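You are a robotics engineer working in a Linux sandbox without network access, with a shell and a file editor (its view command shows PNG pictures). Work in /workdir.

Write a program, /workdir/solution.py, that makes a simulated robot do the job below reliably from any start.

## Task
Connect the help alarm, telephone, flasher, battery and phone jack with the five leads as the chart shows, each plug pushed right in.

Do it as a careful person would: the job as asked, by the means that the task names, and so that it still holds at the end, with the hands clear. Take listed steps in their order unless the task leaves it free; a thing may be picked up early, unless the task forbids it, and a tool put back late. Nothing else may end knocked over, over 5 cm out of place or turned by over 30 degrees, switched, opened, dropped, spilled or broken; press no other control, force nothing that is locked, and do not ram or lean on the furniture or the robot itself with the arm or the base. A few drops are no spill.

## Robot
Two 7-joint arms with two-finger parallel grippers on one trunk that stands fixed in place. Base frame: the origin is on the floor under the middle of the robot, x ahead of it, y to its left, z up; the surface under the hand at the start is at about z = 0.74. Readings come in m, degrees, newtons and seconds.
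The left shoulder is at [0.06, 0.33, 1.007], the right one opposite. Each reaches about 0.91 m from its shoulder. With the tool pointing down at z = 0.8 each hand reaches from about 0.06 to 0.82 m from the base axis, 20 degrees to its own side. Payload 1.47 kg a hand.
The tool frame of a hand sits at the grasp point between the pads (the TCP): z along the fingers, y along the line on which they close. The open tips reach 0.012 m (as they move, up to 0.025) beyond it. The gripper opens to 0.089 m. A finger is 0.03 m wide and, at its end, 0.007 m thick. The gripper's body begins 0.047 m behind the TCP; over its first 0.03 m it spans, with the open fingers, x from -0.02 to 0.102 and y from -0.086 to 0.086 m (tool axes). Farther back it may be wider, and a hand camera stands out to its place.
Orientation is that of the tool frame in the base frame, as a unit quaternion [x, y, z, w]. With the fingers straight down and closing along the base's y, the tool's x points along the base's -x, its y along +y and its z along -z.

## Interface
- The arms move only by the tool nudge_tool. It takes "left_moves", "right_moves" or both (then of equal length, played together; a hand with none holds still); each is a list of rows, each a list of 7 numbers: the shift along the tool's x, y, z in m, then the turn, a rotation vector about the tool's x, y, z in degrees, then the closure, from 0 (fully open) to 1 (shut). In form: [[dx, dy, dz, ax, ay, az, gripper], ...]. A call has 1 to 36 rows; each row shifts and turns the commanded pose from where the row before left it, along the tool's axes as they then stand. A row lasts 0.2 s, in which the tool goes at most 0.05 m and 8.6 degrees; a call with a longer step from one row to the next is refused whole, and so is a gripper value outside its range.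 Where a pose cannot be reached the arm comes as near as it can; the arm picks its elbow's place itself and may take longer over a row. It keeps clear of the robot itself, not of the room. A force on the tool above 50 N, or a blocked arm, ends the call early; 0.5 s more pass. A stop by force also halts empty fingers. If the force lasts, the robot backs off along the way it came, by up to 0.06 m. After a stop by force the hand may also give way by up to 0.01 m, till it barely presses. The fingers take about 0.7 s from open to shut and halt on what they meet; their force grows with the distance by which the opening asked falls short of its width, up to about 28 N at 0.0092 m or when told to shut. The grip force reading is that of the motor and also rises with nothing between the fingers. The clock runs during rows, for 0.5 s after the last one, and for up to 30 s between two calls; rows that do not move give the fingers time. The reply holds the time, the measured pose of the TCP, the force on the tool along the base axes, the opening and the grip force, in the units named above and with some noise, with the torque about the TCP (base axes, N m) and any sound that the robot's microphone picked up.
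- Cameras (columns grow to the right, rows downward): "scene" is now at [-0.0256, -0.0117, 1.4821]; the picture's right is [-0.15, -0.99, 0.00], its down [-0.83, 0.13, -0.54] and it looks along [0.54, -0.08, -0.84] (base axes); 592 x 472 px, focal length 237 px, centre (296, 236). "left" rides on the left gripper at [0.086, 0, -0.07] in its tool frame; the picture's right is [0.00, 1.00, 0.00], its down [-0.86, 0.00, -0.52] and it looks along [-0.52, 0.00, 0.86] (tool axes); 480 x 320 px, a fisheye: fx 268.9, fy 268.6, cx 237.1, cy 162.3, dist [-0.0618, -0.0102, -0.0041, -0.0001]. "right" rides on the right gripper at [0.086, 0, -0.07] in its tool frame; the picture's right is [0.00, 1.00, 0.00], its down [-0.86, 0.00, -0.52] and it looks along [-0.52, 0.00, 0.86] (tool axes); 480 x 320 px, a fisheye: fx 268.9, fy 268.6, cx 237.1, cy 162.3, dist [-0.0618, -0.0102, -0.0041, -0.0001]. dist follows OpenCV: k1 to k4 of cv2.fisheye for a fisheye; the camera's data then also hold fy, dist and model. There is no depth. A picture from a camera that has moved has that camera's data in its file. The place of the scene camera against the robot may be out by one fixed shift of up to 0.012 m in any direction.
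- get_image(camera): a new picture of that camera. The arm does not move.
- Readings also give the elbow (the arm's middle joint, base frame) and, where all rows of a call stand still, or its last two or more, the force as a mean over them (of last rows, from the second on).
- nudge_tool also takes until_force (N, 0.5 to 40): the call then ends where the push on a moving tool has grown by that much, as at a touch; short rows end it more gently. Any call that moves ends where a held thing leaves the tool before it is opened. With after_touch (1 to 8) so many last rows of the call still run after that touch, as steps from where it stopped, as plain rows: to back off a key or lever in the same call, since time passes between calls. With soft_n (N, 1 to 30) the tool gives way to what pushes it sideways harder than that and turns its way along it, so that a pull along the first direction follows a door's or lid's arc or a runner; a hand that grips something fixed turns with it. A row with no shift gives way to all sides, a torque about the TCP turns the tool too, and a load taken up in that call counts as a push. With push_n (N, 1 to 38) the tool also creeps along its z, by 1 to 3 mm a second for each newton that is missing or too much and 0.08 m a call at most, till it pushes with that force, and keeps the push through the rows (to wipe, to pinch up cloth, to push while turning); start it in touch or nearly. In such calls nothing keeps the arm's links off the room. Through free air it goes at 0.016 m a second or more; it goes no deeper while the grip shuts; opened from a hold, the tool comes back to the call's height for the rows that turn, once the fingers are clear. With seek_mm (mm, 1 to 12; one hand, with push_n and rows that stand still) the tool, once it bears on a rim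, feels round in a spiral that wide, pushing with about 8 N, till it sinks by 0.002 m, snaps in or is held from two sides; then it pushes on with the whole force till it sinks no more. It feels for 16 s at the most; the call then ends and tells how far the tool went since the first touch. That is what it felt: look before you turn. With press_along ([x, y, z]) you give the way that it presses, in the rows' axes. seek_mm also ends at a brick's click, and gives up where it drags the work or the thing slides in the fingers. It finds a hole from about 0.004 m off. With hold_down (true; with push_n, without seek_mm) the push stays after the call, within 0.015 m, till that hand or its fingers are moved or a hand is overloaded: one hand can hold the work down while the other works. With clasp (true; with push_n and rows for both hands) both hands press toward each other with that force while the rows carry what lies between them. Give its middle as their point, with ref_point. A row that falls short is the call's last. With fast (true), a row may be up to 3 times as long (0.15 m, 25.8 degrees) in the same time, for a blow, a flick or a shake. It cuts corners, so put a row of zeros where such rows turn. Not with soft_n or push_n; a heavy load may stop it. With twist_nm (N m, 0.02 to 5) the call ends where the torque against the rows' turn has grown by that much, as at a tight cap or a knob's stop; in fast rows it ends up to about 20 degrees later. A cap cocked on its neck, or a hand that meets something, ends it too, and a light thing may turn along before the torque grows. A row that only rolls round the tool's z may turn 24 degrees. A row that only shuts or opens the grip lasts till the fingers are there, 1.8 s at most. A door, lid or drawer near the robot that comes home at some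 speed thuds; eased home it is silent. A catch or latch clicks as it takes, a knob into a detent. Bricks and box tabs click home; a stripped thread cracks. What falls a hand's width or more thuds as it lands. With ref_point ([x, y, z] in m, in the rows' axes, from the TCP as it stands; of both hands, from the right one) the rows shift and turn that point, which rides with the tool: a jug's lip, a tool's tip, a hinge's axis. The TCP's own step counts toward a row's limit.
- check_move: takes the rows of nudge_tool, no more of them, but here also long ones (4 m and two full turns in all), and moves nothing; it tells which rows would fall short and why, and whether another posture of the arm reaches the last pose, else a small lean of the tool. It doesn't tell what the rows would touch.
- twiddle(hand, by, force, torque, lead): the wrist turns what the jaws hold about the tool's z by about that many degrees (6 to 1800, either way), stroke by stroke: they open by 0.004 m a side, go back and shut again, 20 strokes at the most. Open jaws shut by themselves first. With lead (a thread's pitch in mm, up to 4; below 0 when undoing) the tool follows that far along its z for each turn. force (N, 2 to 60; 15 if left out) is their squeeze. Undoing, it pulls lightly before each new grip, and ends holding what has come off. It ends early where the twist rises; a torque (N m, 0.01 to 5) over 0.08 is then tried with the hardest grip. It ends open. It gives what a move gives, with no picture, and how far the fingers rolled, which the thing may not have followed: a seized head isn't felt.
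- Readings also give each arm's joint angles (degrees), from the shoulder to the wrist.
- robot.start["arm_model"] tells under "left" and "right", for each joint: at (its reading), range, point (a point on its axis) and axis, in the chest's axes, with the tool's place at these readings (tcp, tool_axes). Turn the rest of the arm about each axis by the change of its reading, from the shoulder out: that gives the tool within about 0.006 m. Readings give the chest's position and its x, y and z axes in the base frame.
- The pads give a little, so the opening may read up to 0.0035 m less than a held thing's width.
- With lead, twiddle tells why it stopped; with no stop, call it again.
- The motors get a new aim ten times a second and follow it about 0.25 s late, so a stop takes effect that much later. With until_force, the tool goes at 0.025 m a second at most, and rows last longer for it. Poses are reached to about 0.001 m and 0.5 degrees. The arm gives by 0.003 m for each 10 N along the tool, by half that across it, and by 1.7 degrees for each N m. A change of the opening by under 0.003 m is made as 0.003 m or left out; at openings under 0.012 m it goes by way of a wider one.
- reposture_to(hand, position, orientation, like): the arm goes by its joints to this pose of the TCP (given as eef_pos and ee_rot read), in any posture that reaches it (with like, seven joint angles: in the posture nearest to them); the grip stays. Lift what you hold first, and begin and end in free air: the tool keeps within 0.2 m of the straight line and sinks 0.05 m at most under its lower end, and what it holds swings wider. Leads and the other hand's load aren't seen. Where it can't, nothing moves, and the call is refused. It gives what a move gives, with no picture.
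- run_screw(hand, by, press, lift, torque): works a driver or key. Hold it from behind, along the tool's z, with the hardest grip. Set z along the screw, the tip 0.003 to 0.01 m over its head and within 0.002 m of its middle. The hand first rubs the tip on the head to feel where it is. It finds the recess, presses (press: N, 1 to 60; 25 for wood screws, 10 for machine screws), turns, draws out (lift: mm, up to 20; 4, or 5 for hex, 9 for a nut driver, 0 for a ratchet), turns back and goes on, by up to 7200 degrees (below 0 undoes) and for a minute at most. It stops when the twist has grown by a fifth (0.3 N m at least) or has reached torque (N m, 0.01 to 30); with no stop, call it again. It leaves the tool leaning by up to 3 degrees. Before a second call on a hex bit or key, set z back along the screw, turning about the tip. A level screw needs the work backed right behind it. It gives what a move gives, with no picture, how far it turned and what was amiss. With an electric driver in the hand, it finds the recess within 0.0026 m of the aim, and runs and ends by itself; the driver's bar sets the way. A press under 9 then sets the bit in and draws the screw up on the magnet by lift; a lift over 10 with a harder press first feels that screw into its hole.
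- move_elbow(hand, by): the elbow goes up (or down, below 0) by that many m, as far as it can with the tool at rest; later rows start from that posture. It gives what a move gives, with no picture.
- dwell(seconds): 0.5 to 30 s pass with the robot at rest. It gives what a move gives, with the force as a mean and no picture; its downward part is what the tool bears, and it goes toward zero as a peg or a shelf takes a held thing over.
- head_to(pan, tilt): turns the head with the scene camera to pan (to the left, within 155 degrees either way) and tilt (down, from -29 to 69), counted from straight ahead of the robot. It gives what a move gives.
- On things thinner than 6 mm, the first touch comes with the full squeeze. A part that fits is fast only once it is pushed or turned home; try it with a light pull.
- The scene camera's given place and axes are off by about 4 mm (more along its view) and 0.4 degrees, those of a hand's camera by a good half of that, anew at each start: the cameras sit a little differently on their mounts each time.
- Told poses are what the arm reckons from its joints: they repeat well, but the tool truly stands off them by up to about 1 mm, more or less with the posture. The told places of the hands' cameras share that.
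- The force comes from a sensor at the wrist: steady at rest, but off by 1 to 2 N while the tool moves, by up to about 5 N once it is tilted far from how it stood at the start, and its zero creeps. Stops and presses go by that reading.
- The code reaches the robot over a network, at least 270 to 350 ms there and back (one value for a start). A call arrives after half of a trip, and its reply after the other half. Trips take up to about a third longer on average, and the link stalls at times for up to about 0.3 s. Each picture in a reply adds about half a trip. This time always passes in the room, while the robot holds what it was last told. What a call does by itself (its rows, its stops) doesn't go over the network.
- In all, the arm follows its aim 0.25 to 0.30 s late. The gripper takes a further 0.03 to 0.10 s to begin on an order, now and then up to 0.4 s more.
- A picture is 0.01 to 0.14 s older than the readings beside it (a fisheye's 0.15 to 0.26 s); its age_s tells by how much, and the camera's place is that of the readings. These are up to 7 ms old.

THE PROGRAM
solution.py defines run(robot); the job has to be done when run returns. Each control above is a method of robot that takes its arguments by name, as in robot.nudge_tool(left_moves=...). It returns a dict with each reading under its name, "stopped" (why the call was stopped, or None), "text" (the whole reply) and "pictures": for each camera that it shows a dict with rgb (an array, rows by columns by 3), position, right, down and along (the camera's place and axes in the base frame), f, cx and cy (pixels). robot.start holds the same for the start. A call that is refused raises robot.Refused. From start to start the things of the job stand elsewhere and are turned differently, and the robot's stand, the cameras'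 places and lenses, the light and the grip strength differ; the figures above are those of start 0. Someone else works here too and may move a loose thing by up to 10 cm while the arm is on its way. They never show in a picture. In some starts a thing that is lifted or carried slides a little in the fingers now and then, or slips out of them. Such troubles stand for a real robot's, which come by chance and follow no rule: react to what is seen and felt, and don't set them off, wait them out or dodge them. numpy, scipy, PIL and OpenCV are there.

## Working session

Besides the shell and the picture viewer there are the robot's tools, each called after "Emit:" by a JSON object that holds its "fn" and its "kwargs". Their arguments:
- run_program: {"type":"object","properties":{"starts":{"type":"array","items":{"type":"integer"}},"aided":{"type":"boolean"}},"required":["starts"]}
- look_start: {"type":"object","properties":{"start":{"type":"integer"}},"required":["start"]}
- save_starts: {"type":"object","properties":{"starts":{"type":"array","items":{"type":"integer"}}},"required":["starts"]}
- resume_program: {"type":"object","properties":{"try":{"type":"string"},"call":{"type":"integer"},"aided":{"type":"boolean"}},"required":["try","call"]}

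Start 0 reads:
t: 0.0
left_eef_pos: [0.3849, 0.0762, 1.0801]
left_ee_rot: [0.0, 1.0, 0.0, 0.0]
left_contact_force: [0.0, 0.0, 0.0]
left_wrist_torque: [0.0, 0.0, 0.0]
left_width: 0.0888
left_finger_force: 0.1
left_joint angles: [36.6, -12.9, 1.3, 112.0, 0.2, 80.9, -142.2]
left_elbow: [0.0479, 0.3381, 1.304]
right_eef_pos: [0.3462, -0.1821, 1.1192]
right_ee_rot: [0.0, 1.0, 0.0, 0.0]
right_contact_force: [0.0, 0.0, 0.0]
right_wrist_torque: [0.0, 0.0, 0.0]
right_width: 0.0888
right_finger_force: 0.1
right_joint angles: [62.8, -32.9, -24.2, 118.6, -12.9, 92.0, -138.3]
right_elbow: [0.0251, -0.4459, 1.2791]
chest position: [-0.0, -0.0, 1.0071]
chest axes: [[1.0, 0.0, 0.0], [0.0, 1.0, 0.0], [0.0, 0.0, 1.0]]
head pan, tilt: [-8.8, 57.0]
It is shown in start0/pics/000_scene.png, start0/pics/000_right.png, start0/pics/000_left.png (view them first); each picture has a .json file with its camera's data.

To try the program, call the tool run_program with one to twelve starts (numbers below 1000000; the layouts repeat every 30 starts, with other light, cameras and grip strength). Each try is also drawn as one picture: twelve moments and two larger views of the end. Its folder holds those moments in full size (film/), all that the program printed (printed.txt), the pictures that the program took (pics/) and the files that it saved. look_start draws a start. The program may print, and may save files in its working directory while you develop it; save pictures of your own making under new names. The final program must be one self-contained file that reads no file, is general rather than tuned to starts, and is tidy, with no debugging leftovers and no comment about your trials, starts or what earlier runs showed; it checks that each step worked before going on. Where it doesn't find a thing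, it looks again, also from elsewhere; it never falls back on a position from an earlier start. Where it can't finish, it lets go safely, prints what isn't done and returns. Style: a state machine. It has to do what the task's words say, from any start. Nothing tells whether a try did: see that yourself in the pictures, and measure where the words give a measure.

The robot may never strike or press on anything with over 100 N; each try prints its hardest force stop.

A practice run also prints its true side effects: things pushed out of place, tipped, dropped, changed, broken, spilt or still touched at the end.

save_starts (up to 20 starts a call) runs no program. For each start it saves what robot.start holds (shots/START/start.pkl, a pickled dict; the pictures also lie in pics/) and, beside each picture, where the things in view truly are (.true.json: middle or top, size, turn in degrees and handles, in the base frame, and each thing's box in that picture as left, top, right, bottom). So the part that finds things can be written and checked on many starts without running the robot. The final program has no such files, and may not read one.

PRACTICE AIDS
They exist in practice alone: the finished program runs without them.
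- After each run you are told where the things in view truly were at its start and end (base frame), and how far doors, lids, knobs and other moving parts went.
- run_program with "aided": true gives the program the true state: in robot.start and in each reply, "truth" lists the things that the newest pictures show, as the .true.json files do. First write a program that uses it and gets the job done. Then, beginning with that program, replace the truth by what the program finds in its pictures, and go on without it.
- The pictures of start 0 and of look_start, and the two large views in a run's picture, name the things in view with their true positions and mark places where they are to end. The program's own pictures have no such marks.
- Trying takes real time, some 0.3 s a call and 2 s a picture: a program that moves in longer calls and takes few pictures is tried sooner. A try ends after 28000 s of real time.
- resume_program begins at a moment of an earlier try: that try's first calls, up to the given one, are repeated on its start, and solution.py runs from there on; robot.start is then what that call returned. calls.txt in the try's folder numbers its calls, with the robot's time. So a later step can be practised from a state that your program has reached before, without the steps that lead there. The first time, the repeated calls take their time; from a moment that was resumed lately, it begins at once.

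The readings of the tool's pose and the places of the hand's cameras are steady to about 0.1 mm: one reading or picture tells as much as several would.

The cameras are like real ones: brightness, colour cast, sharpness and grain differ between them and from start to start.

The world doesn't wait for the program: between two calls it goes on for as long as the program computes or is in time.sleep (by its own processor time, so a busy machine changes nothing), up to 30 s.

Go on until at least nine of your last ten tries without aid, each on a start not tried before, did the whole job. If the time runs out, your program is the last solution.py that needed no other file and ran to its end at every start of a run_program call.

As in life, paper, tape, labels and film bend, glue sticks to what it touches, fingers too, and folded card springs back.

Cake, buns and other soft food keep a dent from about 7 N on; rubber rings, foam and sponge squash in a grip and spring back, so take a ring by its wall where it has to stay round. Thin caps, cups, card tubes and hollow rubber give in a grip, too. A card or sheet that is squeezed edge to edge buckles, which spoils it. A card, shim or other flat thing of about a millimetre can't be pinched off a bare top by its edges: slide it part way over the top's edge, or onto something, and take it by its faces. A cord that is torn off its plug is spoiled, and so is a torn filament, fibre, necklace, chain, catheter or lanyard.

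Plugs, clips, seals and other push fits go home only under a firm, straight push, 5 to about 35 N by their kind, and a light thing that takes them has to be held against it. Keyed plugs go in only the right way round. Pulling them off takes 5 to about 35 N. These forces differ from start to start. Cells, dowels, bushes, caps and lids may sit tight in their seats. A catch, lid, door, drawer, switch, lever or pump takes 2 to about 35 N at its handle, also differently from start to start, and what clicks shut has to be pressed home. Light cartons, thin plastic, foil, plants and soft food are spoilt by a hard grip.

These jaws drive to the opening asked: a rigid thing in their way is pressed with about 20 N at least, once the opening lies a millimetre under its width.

```bash
cd /workdir; ls -laR . | head -50; cat start0/pics/*.json; nproc; python3 -c "import cv2, numpy, scipy; print(cv2.__version__, numpy.__version__, scipy.__version__)"; pip list 2>/dev/null
```

```text
.:
total 16
drwxr-xr-x  4 agent agent 4096 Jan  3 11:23 .
drwxr-xr-x 22 root  root  4096 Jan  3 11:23 ..
drwxr-xr-x  2 agent agent 4096 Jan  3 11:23 pics
drwxr-xr-x  3 agent agent 4096 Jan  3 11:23 start0

./pics:
total 8
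drwxr-xr-x 2 agent agent 4096 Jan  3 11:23 .
drwxr-xr-x 4 agent agent 4096 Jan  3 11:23 ..

./start0:
total 12
drwxr-xr-x 3 agent agent 4096 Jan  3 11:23 .
drwxr-xr-x 4 agent agent 4096 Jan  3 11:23 ..
drwxr-xr-x 2 agent agent 4096 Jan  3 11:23 pics

./start0/pics:
total 852
drwxr-xr-x 2 agent agent   4096 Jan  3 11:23 .
drwxr-xr-x 3 agent agent   4096 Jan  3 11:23 ..
-rw-r--r-- 1 agent agent    273 Jan  1  1970 000_left.json
-rw-r--r-- 1 agent agent 221045 Jan  1  1970 000_left.png
-rw-r--r-- 1 agent agent    274 Jan  1  1970 000_right.json
-rw-r--r-- 1 agent agent 214995 Jan  1  1970 000_right.png
-rw-r--r-- 1 agent agent    200 Jan  1  1970 000_scene.json
-rw-r--r-- 1 agent agent 412136 Jan  1  1970 000_scene.png
{"position": [0.2993, 0.0763, 1.1514], "right": [0.0011, 1.0, 0.001], "down": [0.8561, -0.0014, 0.5168], "along": [0.5168, 0.0003, -0.8561], "f": 268.9, "cx": 237.1, "cy": 162.3, "fy": 268.6, "dist": [-0.0618, -0.0102, -0.0041, -0.0001], "model": "fisheye", "age_s": 0.186}{"position": [0.2612, -0.1816, 1.1894], "right": [0.0002, 1.0, 0.0003], "down": [0.8569, -0.0003, 0.5155], "along": [0.5155, 0.0001, -0.8569], "f": 268.9, "cx": 237.1, "cy": 162.3, "fy": 268.6, "dist": [-0.0618, -0.0102, -0.0041, -0.0001], "model": "fisheye", "age_s": 0.21}{"position": [-0.0256, -0.0117, 1.4821], "right": [-0.1523, -0.9883, 0.0], "down": [-0.8288, 0.1277, -0.5447], "along": [0.5384, -0.083, -0.8386], "f": 237.2, "cx": 296.0, "cy": 236.0, "age_s": 0.038}2
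4.12.0 2.3.5 1.16.1
```

View /workdir/start0/pics/000_scene.png

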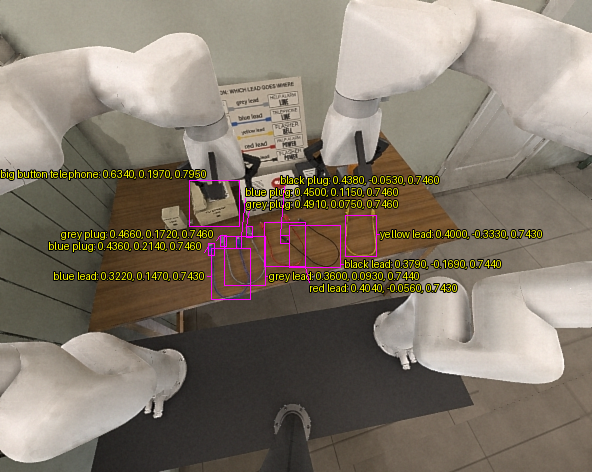

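View /workdir/start0/pics/000_right.png

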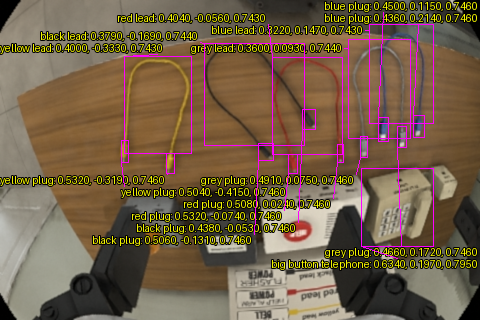

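View /workdir/start0/pics/000_left.png

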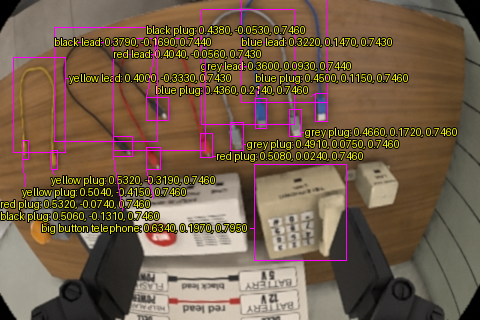

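Emit:
{"fn": "save_starts", "kwargs": {"starts": [0,1,2,3,4,5,6,7,8,9,10,11,12,13,14,15,16,17,18,19]}}

```text
shots/0: start.pkl, pics/000_scene.true.json, pics/000_right.true.json, pics/000_left.true.json
shots/1: start.pkl, pics/000_scene.true.json, pics/000_right.true.json, pics/000_left.true.json
shots/2: start.pkl, pics/000_scene.true.json, pics/000_right.true.json, pics/000_left.true.json
shots/3: start.pkl, pics/000_scene.true.json, pics/000_right.true.json, pics/000_left.true.json
shots/4: start.pkl, pics/000_scene.true.json, pics/000_right.true.json, pics/000_left.true.json
shots/5: start.pkl, pics/000_scene.true.json, pics/000_right.true.json, pics/000_left.true.json
shots/6: start.pkl, pics/000_scene.true.json, pics/000_right.true.json, pics/000_left.true.json
shots/7: start.pkl, pics/000_scene.true.json, pics/000_right.true.json, pics/000_left.true.json
shots/8: start.pkl, pics/000_scene.true.json, pics/000_right.true.json, pics/000_left.true.json
shots/9: start.pkl, pics/000_scene.true.json, pics/000_right.true.json, pics/000_left.true.json
shots/10: start.pkl, pics/000_scene.true.json, pics/000_right.true.json, pics/000_left.true.json
shots/11: start.pkl, pics/000_scene.true.json, pics/000_right.true.json, pics/000_left.true.json
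shots/12: start.pkl, pics/000_scene.true.json, pics/000_right.true.json, pics/000_left.true.json
shots/13: start.pkl, pics/000_scene.true.json, pics/000_right.true.json, pics/000_left.true.json
shots/14: start.pkl, pics/000_scene.true.json, pics/000_right.true.json, pics/000_left.true.json
shots/15: start.pkl, pics/000_scene.true.json, pics/000_right.true.json, pics/000_left.true.json
shots/16: start.pkl, pics/000_scene.true.json, pics/000_right.true.json, pics/000_left.true.json
shots/17: start.pkl, pics/000_scene.true.json, pics/000_right.true.json, pics/000_left.true.json
shots/18: start.pkl, pics/000_scene.true.json, pics/000_right.true.json, pics/000_left.true.json
shots/19: start.pkl, pics/000_scene.true.json, pics/000_right.true.json, pics/000_left.true.json
```

```bash
cd /workdir; ls shots/0 shots/0/pics; for f in shots/0/pics/*.true.json; do echo $f; python3 -c "
import json,sys
d=json.load(open('$f'))
if isinstance(d,list):
  for x in d: print(x)
else: print(d)
"; done; python3 -c "
import pickle
d=pickle.load(open('shots/0/start.pkl','rb'))
for k,v in d.items():
  if k=='pictures':
    for c,p in v.items(): print(c,{a:(b if a!='rgb' else b.shape) for a,b in p.items()})
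  else: print(k,v)
"
```

```text
shots/0:
pics
start.pkl

shots/0/pics:
000_left.json
000_left.png
000_left.true.json
000_right.json
000_right.png
000_right.true.json
000_scene.json
000_scene.png
000_scene.true.json
shots/0/pics/000_left.true.json
{'time_s': 0.0, 'things': [{'name': 'grey lead', 'centre': [0.36, 0.093, 0.744], 'corners': [[0.312, 0.039, 0.743], [0.469, 0.069, 0.746], [0.444, 0.166, 0.746], [0.287, 0.109, 0.746]], 'top_z': 0.746, 'box': [201, 9, 294, 124]}, {'name': 'grey plug', 'centre': [0.466, 0.172, 0.746], 'size': [0.015, 0.013, 0.049], 'yaw': -75.0, 'tilt': 90, 'foot_top_z': [0.74, 0.753], 'box': [289, 109, 301, 136]}, {'name': 'grey plug', 'centre': [0.491, 0.075, 0.746], 'size': [0.015, 0.013, 0.049], 'yaw': -75.0, 'tilt': 90, 'foot_top_z': [0.74, 0.753], 'box': [230, 122, 243, 150]}, {'name': 'blue lead', 'centre': [0.322, 0.147, 0.743], 'corners': [[0.269, 0.097, 0.742], [0.427, 0.112, 0.746], [0.414, 0.211, 0.746], [0.251, 0.17, 0.742]], 'top_z': 0.746, 'box': [241, -15, 327, 102]}, {'name': 'blue plug', 'centre': [0.436, 0.214, 0.746], 'size': [0.015, 0.013, 0.049], 'yaw': -82.0, 'tilt': 90, 'foot_top_z': [0.74, 0.753], 'box': [315, 93, 327, 121]}, {'name': 'blue plug', 'centre': [0.45, 0.115, 0.746], 'size': [0.015, 0.013, 0.049], 'yaw': -82.0, 'tilt': 90, 'foot_top_z': [0.74, 0.753], 'box': [255, 98, 266, 128]}, {'name': 'yellow lead', 'centre': [0.4, -0.333, 0.743], 'corners': [[0.482, -0.409, 0.746], [0.51, -0.313, 0.746], [0.354, -0.276, 0.742], [0.327, -0.352, 0.742]], 'top_z': 0.746, 'box': [13, 57, 65, 152]}, {'name': 'yellow plug', 'centre': [0.532, -0.319, 0.746], 'size': [0.013, 0.013, 0.05], 'yaw': -106.0, 'tilt': 90, 'foot_top_z': [0.74, 0.753], 'box': [51, 150, 57, 169]}, {'name': 'yellow plug', 'centre': [0.504, -0.415, 0.746],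 'size': [0.013, 0.013, 0.05], 'yaw': -106.0, 'tilt': 90, 'foot_top_z': [0.74, 0.753], 'box': [22, 140, 28, 159]}, {'name': 'red lead', 'centre': [0.404, -0.056, 0.743], 'corners': [[0.348, -0.105, 0.742], [0.513, -0.08, 0.746], [0.488, 0.019, 0.746], [0.341, -0.022, 0.742]], 'top_z': 0.746, 'box': [113, 38, 205, 150]}, {'name': 'red plug', 'centre': [0.508, 0.024, 0.746], 'size': [0.013, 0.013, 0.046], 'yaw': -76.0, 'tilt': 90, 'foot_top_z': [0.74, 0.753], 'box': [200, 133, 212, 157]}, {'name': 'red plug', 'centre': [0.532, -0.074, 0.746], 'size': [0.013, 0.013, 0.046], 'yaw': -72.0, 'tilt': 90, 'foot_top_z': [0.74, 0.753], 'box': [146, 147, 160, 169]}, {'name': 'black lead', 'centre': [0.379, -0.169, 0.744], 'corners': [[0.35, -0.237, 0.742], [0.489, -0.144, 0.746], [0.421, -0.066, 0.746], [0.304, -0.181, 0.743]], 'top_z': 0.746, 'box': [54, 27, 157, 141]}, {'name': 'black plug', 'centre': [0.438, -0.053, 0.746], 'size': [0.013, 0.013, 0.046], 'yaw': -52.0, 'tilt': 90, 'foot_top_z': [0.74, 0.753], 'box': [146, 97, 168, 120]}, {'name': 'black plug', 'centre': [0.506, -0.131, 0.746], 'size': [0.013, 0.013, 0.046], 'yaw': -51.0, 'tilt': 90, 'foot_top_z': [0.74, 0.753], 'box': [113, 136, 132, 156]}, {'name': 'big button telephone', 'centre': [0.634, 0.197, 0.795], 'size': [0.15, 0.15, 0.109], 'yaw': -78.0, 'tilt': 0, 'foot_top_z': [0.74, 0.849], 'box': [254, 164, 346, 260]}]}
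shots/0/pics/000_right.true.json
{'time_s': 0.0, 'things': [{'name': 'grey lead', 'centre': [0.36, 0.093, 0.744], 'corners': [[0.312, 0.039, 0.743], [0.469, 0.069, 0.746], [0.444, 0.166, 0.746], [0.287, 0.109, 0.746]], 'top_z': 0.746, 'box': [348, 39, 410, 138]}, {'name': 'grey plug', 'centre': [0.466, 0.172, 0.746], 'size': [0.015, 0.013, 0.049], 'yaw': -75.0, 'tilt': 90, 'foot_top_z': [0.74, 0.753], 'box': [397, 126, 406, 147]}, {'name': 'grey plug', 'centre': [0.491, 0.075, 0.746], 'size': [0.015, 0.013, 0.049], 'yaw': -75.0, 'tilt': 90, 'foot_top_z': [0.74, 0.753], 'box': [360, 136, 367, 157]}, {'name': 'blue lead', 'centre': [0.322, 0.147, 0.743], 'corners': [[0.269, 0.097, 0.742], [0.427, 0.112, 0.746], [0.414, 0.211, 0.746], [0.251, 0.17, 0.742]], 'top_z': 0.746, 'box': [369, 24, 433, 123]}, {'name': 'blue plug', 'centre': [0.436, 0.214, 0.746], 'size': [0.015, 0.013, 0.049], 'yaw': -82.0, 'tilt': 90, 'foot_top_z': [0.74, 0.753], 'box': [413, 115, 424, 137]}, {'name': 'blue plug', 'centre': [0.45, 0.115, 0.746], 'size': [0.015, 0.013, 0.049], 'yaw': -82.0, 'tilt': 90, 'foot_top_z': [0.74, 0.753], 'box': [378, 117, 388, 141]}, {'name': 'yellow lead', 'centre': [0.4, -0.333, 0.743], 'corners': [[0.482, -0.409, 0.746], [0.51, -0.313, 0.746], [0.354, -0.276, 0.742], [0.327, -0.352, 0.742]], 'top_z': 0.746, 'box': [124, 56, 191, 153]}, {'name': 'yellow plug', 'centre': [0.532, -0.319, 0.746], 'size': [0.013, 0.013, 0.05], 'yaw': -106.0, 'tilt': 90, 'foot_top_z': [0.74, 0.753], 'box': [166, 153, 174, 173]}, {'name': 'yellow plug', 'centre': [0.504, -0.415, 0.746], 'size': [0.013, 0.013, 0.05], 'yaw': -106.0, 'tilt': 90, 'foot_top_z': [0.74, 0.753], 'box': [121, 140, 128, 162]}, {'name': 'red lead', 'centre': [0.404, -0.056, 0.743], 'corners': [[0.348, -0.105, 0.742], [0.513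, -0.08, 0.746], [0.488, 0.019, 0.746], [0.341, -0.022, 0.742]], 'top_z': 0.746, 'box': [272, 57, 342, 154]}, {'name': 'red plug', 'centre': [0.508, 0.024, 0.746], 'size': [0.013, 0.013, 0.046], 'yaw': -76.0, 'tilt': 90, 'foot_top_z': [0.74, 0.753], 'box': [337, 144, 343, 162]}, {'name': 'red plug', 'centre': [0.532, -0.074, 0.746], 'size': [0.013, 0.013, 0.046], 'yaw': -72.0, 'tilt': 90, 'foot_top_z': [0.74, 0.753], 'box': [288, 154, 297, 173]}, {'name': 'black lead', 'centre': [0.379, -0.169, 0.744], 'corners': [[0.35, -0.237, 0.742], [0.489, -0.144, 0.746], [0.421, -0.066, 0.746], [0.304, -0.181, 0.743]], 'top_z': 0.746, 'box': [204, 43, 304, 145]}, {'name': 'black plug', 'centre': [0.438, -0.053, 0.746], 'size': [0.013, 0.013, 0.046], 'yaw': -52.0, 'tilt': 90, 'foot_top_z': [0.74, 0.753], 'box': [302, 109, 315, 129]}, {'name': 'black plug', 'centre': [0.506, -0.131, 0.746], 'size': [0.013, 0.013, 0.046], 'yaw': -51.0, 'tilt': 90, 'foot_top_z': [0.74, 0.753], 'box': [258, 143, 273, 160]}, {'name': 'big button telephone', 'centre': [0.634, 0.197, 0.795], 'size': [0.15, 0.15, 0.109], 'yaw': -78.0, 'tilt': 0, 'foot_top_z': [0.74, 0.849], 'box': [361, 168, 433, 246]}]}
shots/0/pics/000_scene.true.json
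{'time_s': 0.0, 'things': [{'name': 'grey lead', 'centre': [0.36, 0.093, 0.744], 'corners': [[0.312, 0.039, 0.743], [0.469, 0.069, 0.746], [0.444, 0.166, 0.746], [0.287, 0.109, 0.746]], 'top_z': 0.746, 'box': [224, 236, 265, 285]}, {'name': 'grey plug', 'centre': [0.466, 0.172, 0.746], 'size': [0.015, 0.013, 0.049], 'yaw': -75.0, 'tilt': 90, 'foot_top_z': [0.74, 0.753], 'box': [220, 235, 226, 246]}, {'name': 'grey plug', 'centre': [0.491, 0.075, 0.746], 'size': [0.015, 0.013, 0.049], 'yaw': -75.0, 'tilt': 90, 'foot_top_z': [0.74, 0.753], 'box': [246, 226, 252, 237]}, {'name': 'blue lead', 'centre': [0.322, 0.147, 0.743], 'corners': [[0.269, 0.097, 0.742], [0.427, 0.112, 0.746], [0.414, 0.211, 0.746], [0.251, 0.17, 0.742]], 'top_z': 0.746, 'box': [211, 248, 250, 299]}, {'name': 'blue plug', 'centre': [0.436, 0.214, 0.746], 'size': [0.015, 0.013, 0.049], 'yaw': -82.0, 'tilt': 90, 'foot_top_z': [0.74, 0.753], 'box': [208, 243, 214, 255]}, {'name': 'blue plug', 'centre': [0.45, 0.115, 0.746], 'size': [0.015, 0.013, 0.049], 'yaw': -82.0, 'tilt': 90, 'foot_top_z': [0.74, 0.753], 'box': [236, 236, 241, 248]}, {'name': 'yellow lead', 'centre': [0.4, -0.333, 0.743], 'corners': [[0.482, -0.409, 0.746], [0.51, -0.313, 0.746], [0.354, -0.276, 0.742], [0.327, -0.352, 0.742]], 'top_z': 0.746, 'box': [345, 215, 376, 256]}, {'name': 'yellow plug', 'centre': [0.532, -0.319, 0.746], 'size': [0.013, 0.013, 0.05], 'yaw': -106.0, 'tilt': 90, 'foot_top_z': [0.74, 0.753]}, {'name': 'yellow plug', 'centre': [0.504, -0.415, 0.746], 'size': [0.013, 0.013, 0.05], 'yaw': -106.0, 'tilt': 90, 'foot_top_z': [0.74, 0.753]}, {'name': 'red lead', 'centre': [0.404, -0.056, 0.743], 'corners': [[0.348, -0.105, 0.742], [0.513, -0.08, 0.746], [0.488, 0.019, 0.746], [0.341, -0.022, 0.742]], 'top_z': 0.746, 'box':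 [264, 222, 305, 266]}, {'name': 'red plug', 'centre': [0.508, 0.024, 0.746], 'size': [0.013, 0.013, 0.046], 'yaw': -76.0, 'tilt': 90, 'foot_top_z': [0.74, 0.753]}, {'name': 'red plug', 'centre': [0.532, -0.074, 0.746], 'size': [0.013, 0.013, 0.046], 'yaw': -72.0, 'tilt': 90, 'foot_top_z': [0.74, 0.753]}, {'name': 'black lead', 'centre': [0.379, -0.169, 0.744], 'corners': [[0.35, -0.237, 0.742], [0.489, -0.144, 0.746], [0.421, -0.066, 0.746], [0.304, -0.181, 0.743]], 'top_z': 0.746, 'box': [289, 225, 340, 267]}, {'name': 'black plug', 'centre': [0.438, -0.053, 0.746], 'size': [0.013, 0.013, 0.046], 'yaw': -52.0, 'tilt': 90, 'foot_top_z': [0.74, 0.753], 'box': [280, 235, 289, 243]}, {'name': 'black plug', 'centre': [0.506, -0.131, 0.746], 'size': [0.013, 0.013, 0.046], 'yaw': -51.0, 'tilt': 90, 'foot_top_z': [0.74, 0.753]}, {'name': 'big button telephone', 'centre': [0.634, 0.197, 0.795], 'size': [0.15, 0.15, 0.109], 'yaw': -78.0, 'tilt': 0, 'foot_top_z': [0.74, 0.849], 'box': [189, 180, 239, 226]}]}
stopped None
text t: 0.0
left_eef_pos: [0.3849, 0.0762, 1.0801]
left_ee_rot: [0.0, 1.0, 0.0, 0.0]
left_contact_force: [0.0, 0.0, 0.0]
left_wrist_torque: [0.0, 0.0, 0.0]
left_width: 0.0888
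left_finger_force: 0.1
left_joint angles: [36.6, -12.9, 1.3, 112.0, 0.2, 80.9, -142.2]
left_elbow: [0.0479, 0.3381, 1.304]
right_eef_pos: [0.3462, -0.1821, 1.1192]
right_ee_rot: [0.0, 1.0, 0.0, 0.0]
right_contact_force: [0.0, 0.0, 0.0]
right_wrist_torque: [0.0, 0.0, 0.0]
right_width: 0.0888
right_finger_force: 0.1
right_joint angles: [62.8, -32.9, -24.2, 118.6, -12.9, 92.0, -138.3]
right_elbow: [0.0251, -0.4459, 1.2791]
chest position: [-0.0, -0.0, 1.0071]
chest axes: [[1.0, 0.0, 0.0], [0.0, 1.0, 0.0], [0.0, 0.0, 1.0]]
head pan, tilt: [-8.8, 57.0]
t 0.0
left_eef_pos [0.3849, 0.0762, 1.0801]
left_ee_rot [0.0, 1.0, 0.0, 0.0]
left_contact_force [0.0, 0.0, 0.0]
left_wrist_torque [0.0, 0.0, 0.0]
left_width 0.0888
left_finger_force 0.1
left_joint angles [36.6, -12.9, 1.3, 112.0, 0.2, 80.9, -142.2]
left_elbow [0.0479, 0.3381, 1.304]
right_eef_pos [0.3462, -0.1821, 1.1192]
right_ee_rot [0.0, 1.0, 0.0, 0.0]
right_contact_force [0.0, 0.0, 0.0]
right_wrist_torque [0.0, 0.0, 0.0]
right_width 0.0888
right_finger_force 0.1
right_joint angles [62.8, -32.9, -24.2, 118.6, -12.9, 92.0, -138.3]
right_elbow [0.0251, -0.4459, 1.2791]
chest position [-0.0, -0.0, 1.0071]
chest axes [[1.0, 0.0, 0.0], [0.0, 1.0, 0.0], [0.0, 0.0, 1.0]]
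head pan, tilt [-8.8, 57.0]
scene {'position': array([-0.0256, -0.0117,  1.4821]), 'right': array([-0.1523, -0.9883,  0.    ]), 'down': array([-0.8288,  0.1277, -0.5447]), 'along': array([ 0.5384, -0.083 , -0.8386]), 'f': 237.2, 'cx': 296.0, 'cy': 236.0, 'age_s': 0.038, 'rgb': (472, 592, 3)}
right {'position': array([ 0.2612, -0.1816,  1.1894]), 'right': array([2.e-04, 1.e+00, 3.e-04]), 'down': array([ 8.569e-01, -3.000e-04,  5.155e-01]), 'along': array([ 5.155e-01,  1.000e-04, -8.569e-01]), 'f': 268.9, 'cx': 237.1, 'cy': 162.3, 'fy': 268.6, 'dist': array([-0.0618, -0.0102, -0.0041, -0.0001]), 'model': 'fisheye', 'age_s': 0.21, 'rgb': (320, 480, 3)}
left {'position': array([0.2993, 0.0763, 1.1514]), 'right': array([0.0011, 1.    , 0.001 ]), 'down': array([ 0.8561, -0.0014,  0.5168]), 'along': array([ 5.168e-01,  3.000e-04, -8.561e-01]), 'f': 268.9, 'cx': 237.1, 'cy': 162.3, 'fy': 268.6, 'dist': array([-0.0618, -0.0102, -0.0041, -0.0001]), 'model': 'fisheye', 'age_s': 0.186, 'rgb': (320, 480, 3)}
arm_model {'left': {'at': [36.62, -12.92, 1.27, 111.98, 0.23, 80.94, -142.21], 'range': [[-175.0, 175.0], [-116.0, 118.0], [-175.0, 175.0], [-3.0, 181.0], [-175.0, 175.0], [-95.0, 178.0], [-175.0, 175.0]], 'point': [[0.06, 0.33, 0.0], [0.06, 0.33, 0.0], [0.0074, 0.3691, 0.2856], [0.0478, 0.3376, 0.2973], [0.3244, 0.1225, 0.3199], [0.3244, 0.1225, 0.3199], [0.3845, 0.076, 0.2229]], 'axis': [[0.0, 0.0, -1.0], [0.5965, 0.8026, 0.0], [0.1794, -0.1333, -0.9747], [0.6136, 0.7896, 0.0049], [-0.7802, 0.6054, 0.1576], [0.6131, 0.79, 0.001], [-0.0006, -0.0008, 1.0]], 'slides': [False, False, False, False, False, False, False], 'tcp': [0.3846, 0.0761, 0.0731], 'tool_axes': [[-1.0, 0.0005, -0.0006], [0.0005, 1.0, 0.0008], [0.0006, 0.0008, -1.0]]}, 'right': {'at': [62.82, -32.93, -24.19, 118.57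, -12.86, 92.0, -138.29], 'range': [[-175.0, 175.0], [-116.0, 118.0], [-175.0, 175.0], [-3.0, 181.0], [-175.0, 175.0], [-95.0, 178.0], [-175.0, 175.0]], 'point': [[0.06, -0.33, 0.0], [0.06, -0.33, 0.0], [-0.0128, -0.4717, 0.2459], [0.0247, -0.4458, 0.272], [0.2898, -0.2326, 0.3591], [0.2898, -0.2326, 0.3591], [0.3465, -0.182, 0.2621]], 'axis': [[0.0, 0.0, 1.0], [-0.8896, 0.4568, 0.0], [-0.2483, -0.4836, 0.8393], [-0.6544, 0.7226, 0.2228], [0.746, 0.6651, 0.0341], [-0.6655, 0.7464, 0.0004], [-0.0009, -0.0002, -1.0]], 'slides': [False, False, False, False, False, False, False], 'tcp': [0.3463, -0.1821, 0.1123], 'tool_axes': [[-1.0, -0.0001, 0.0009], [-0.0001, 1.0, -0.0002], [-0.0009, -0.0002, -1.0]]}}
```

Emit:
{"fn": "save_starts", "kwargs": {"starts": [20,21,22,23,24,25,26,27,28,29]}}

```text
shots/20: start.pkl, pics/000_scene.true.json, pics/000_right.true.json, pics/000_left.true.json
shots/21: start.pkl, pics/000_scene.true.json, pics/000_right.true.json, pics/000_left.true.json
shots/22: start.pkl, pics/000_scene.true.json, pics/000_right.true.json, pics/000_left.true.json
shots/23: start.pkl, pics/000_scene.true.json, pics/000_right.true.json, pics/000_left.true.json
shots/24: start.pkl, pics/000_scene.true.json, pics/000_right.true.json, pics/000_left.true.json
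shots/25: start.pkl, pics/000_scene.true.json, pics/000_right.true.json, pics/000_left.true.json
shots/26: start.pkl, pics/000_scene.true.json, pics/000_right.true.json, pics/000_left.true.json
shots/27: start.pkl, pics/000_scene.true.json, pics/000_right.true.json, pics/000_left.true.json
shots/28: start.pkl, pics/000_scene.true.json, pics/000_right.true.json, pics/000_left.true.json
shots/29: start.pkl, pics/000_scene.true.json, pics/000_right.true.json, pics/000_left.true.json
```

```bash
cd /workdir; mkdir -p v; cat > mont.py <<'E'
import cv2, numpy as np, sys
def mont(ims, cols, out, scale=1):
    h=max(i.shape[0] for i in ims); w=max(i.shape[1] for i in ims)
    rows=(len(ims)+cols-1)//cols
    M=np.zeros((rows*h,cols*w,3),np.uint8)
    for k,i in enumerate(ims):
        M[(k//cols)*h:(k//cols)*h+i.shape[0],(k%cols)*w:(k%cols)*w+i.shape[1]]=i
    if scale!=1: M=cv2.resize(M,None,fx=scale,fy=scale,interpolation=cv2.INTER_CUBIC)
    cv2.imwrite(out,M)
if __name__=='__main__':
    out=sys.argv[1]; cols=int(sys.argv[2]); sc=float(sys.argv[3])
    mont([cv2.imread(f) for f in sys.argv[4:]],cols,out,sc)
E
python3 mont.py v/a.png 2 2 shots/0/pics/000_left.png shots/0/pics/000_right.png shots/1/pics/000_left.png shots/1/pics/000_right.png
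python3 - <<'E'
import cv2
from mont import mont
ims=[cv2.imread(f'shots/{i}/pics/000_scene.png')[40:340,100:500] for i in range(12)]
mont(ims,4,'v/b.png',1.25)
E
```

```text
(no output)
```

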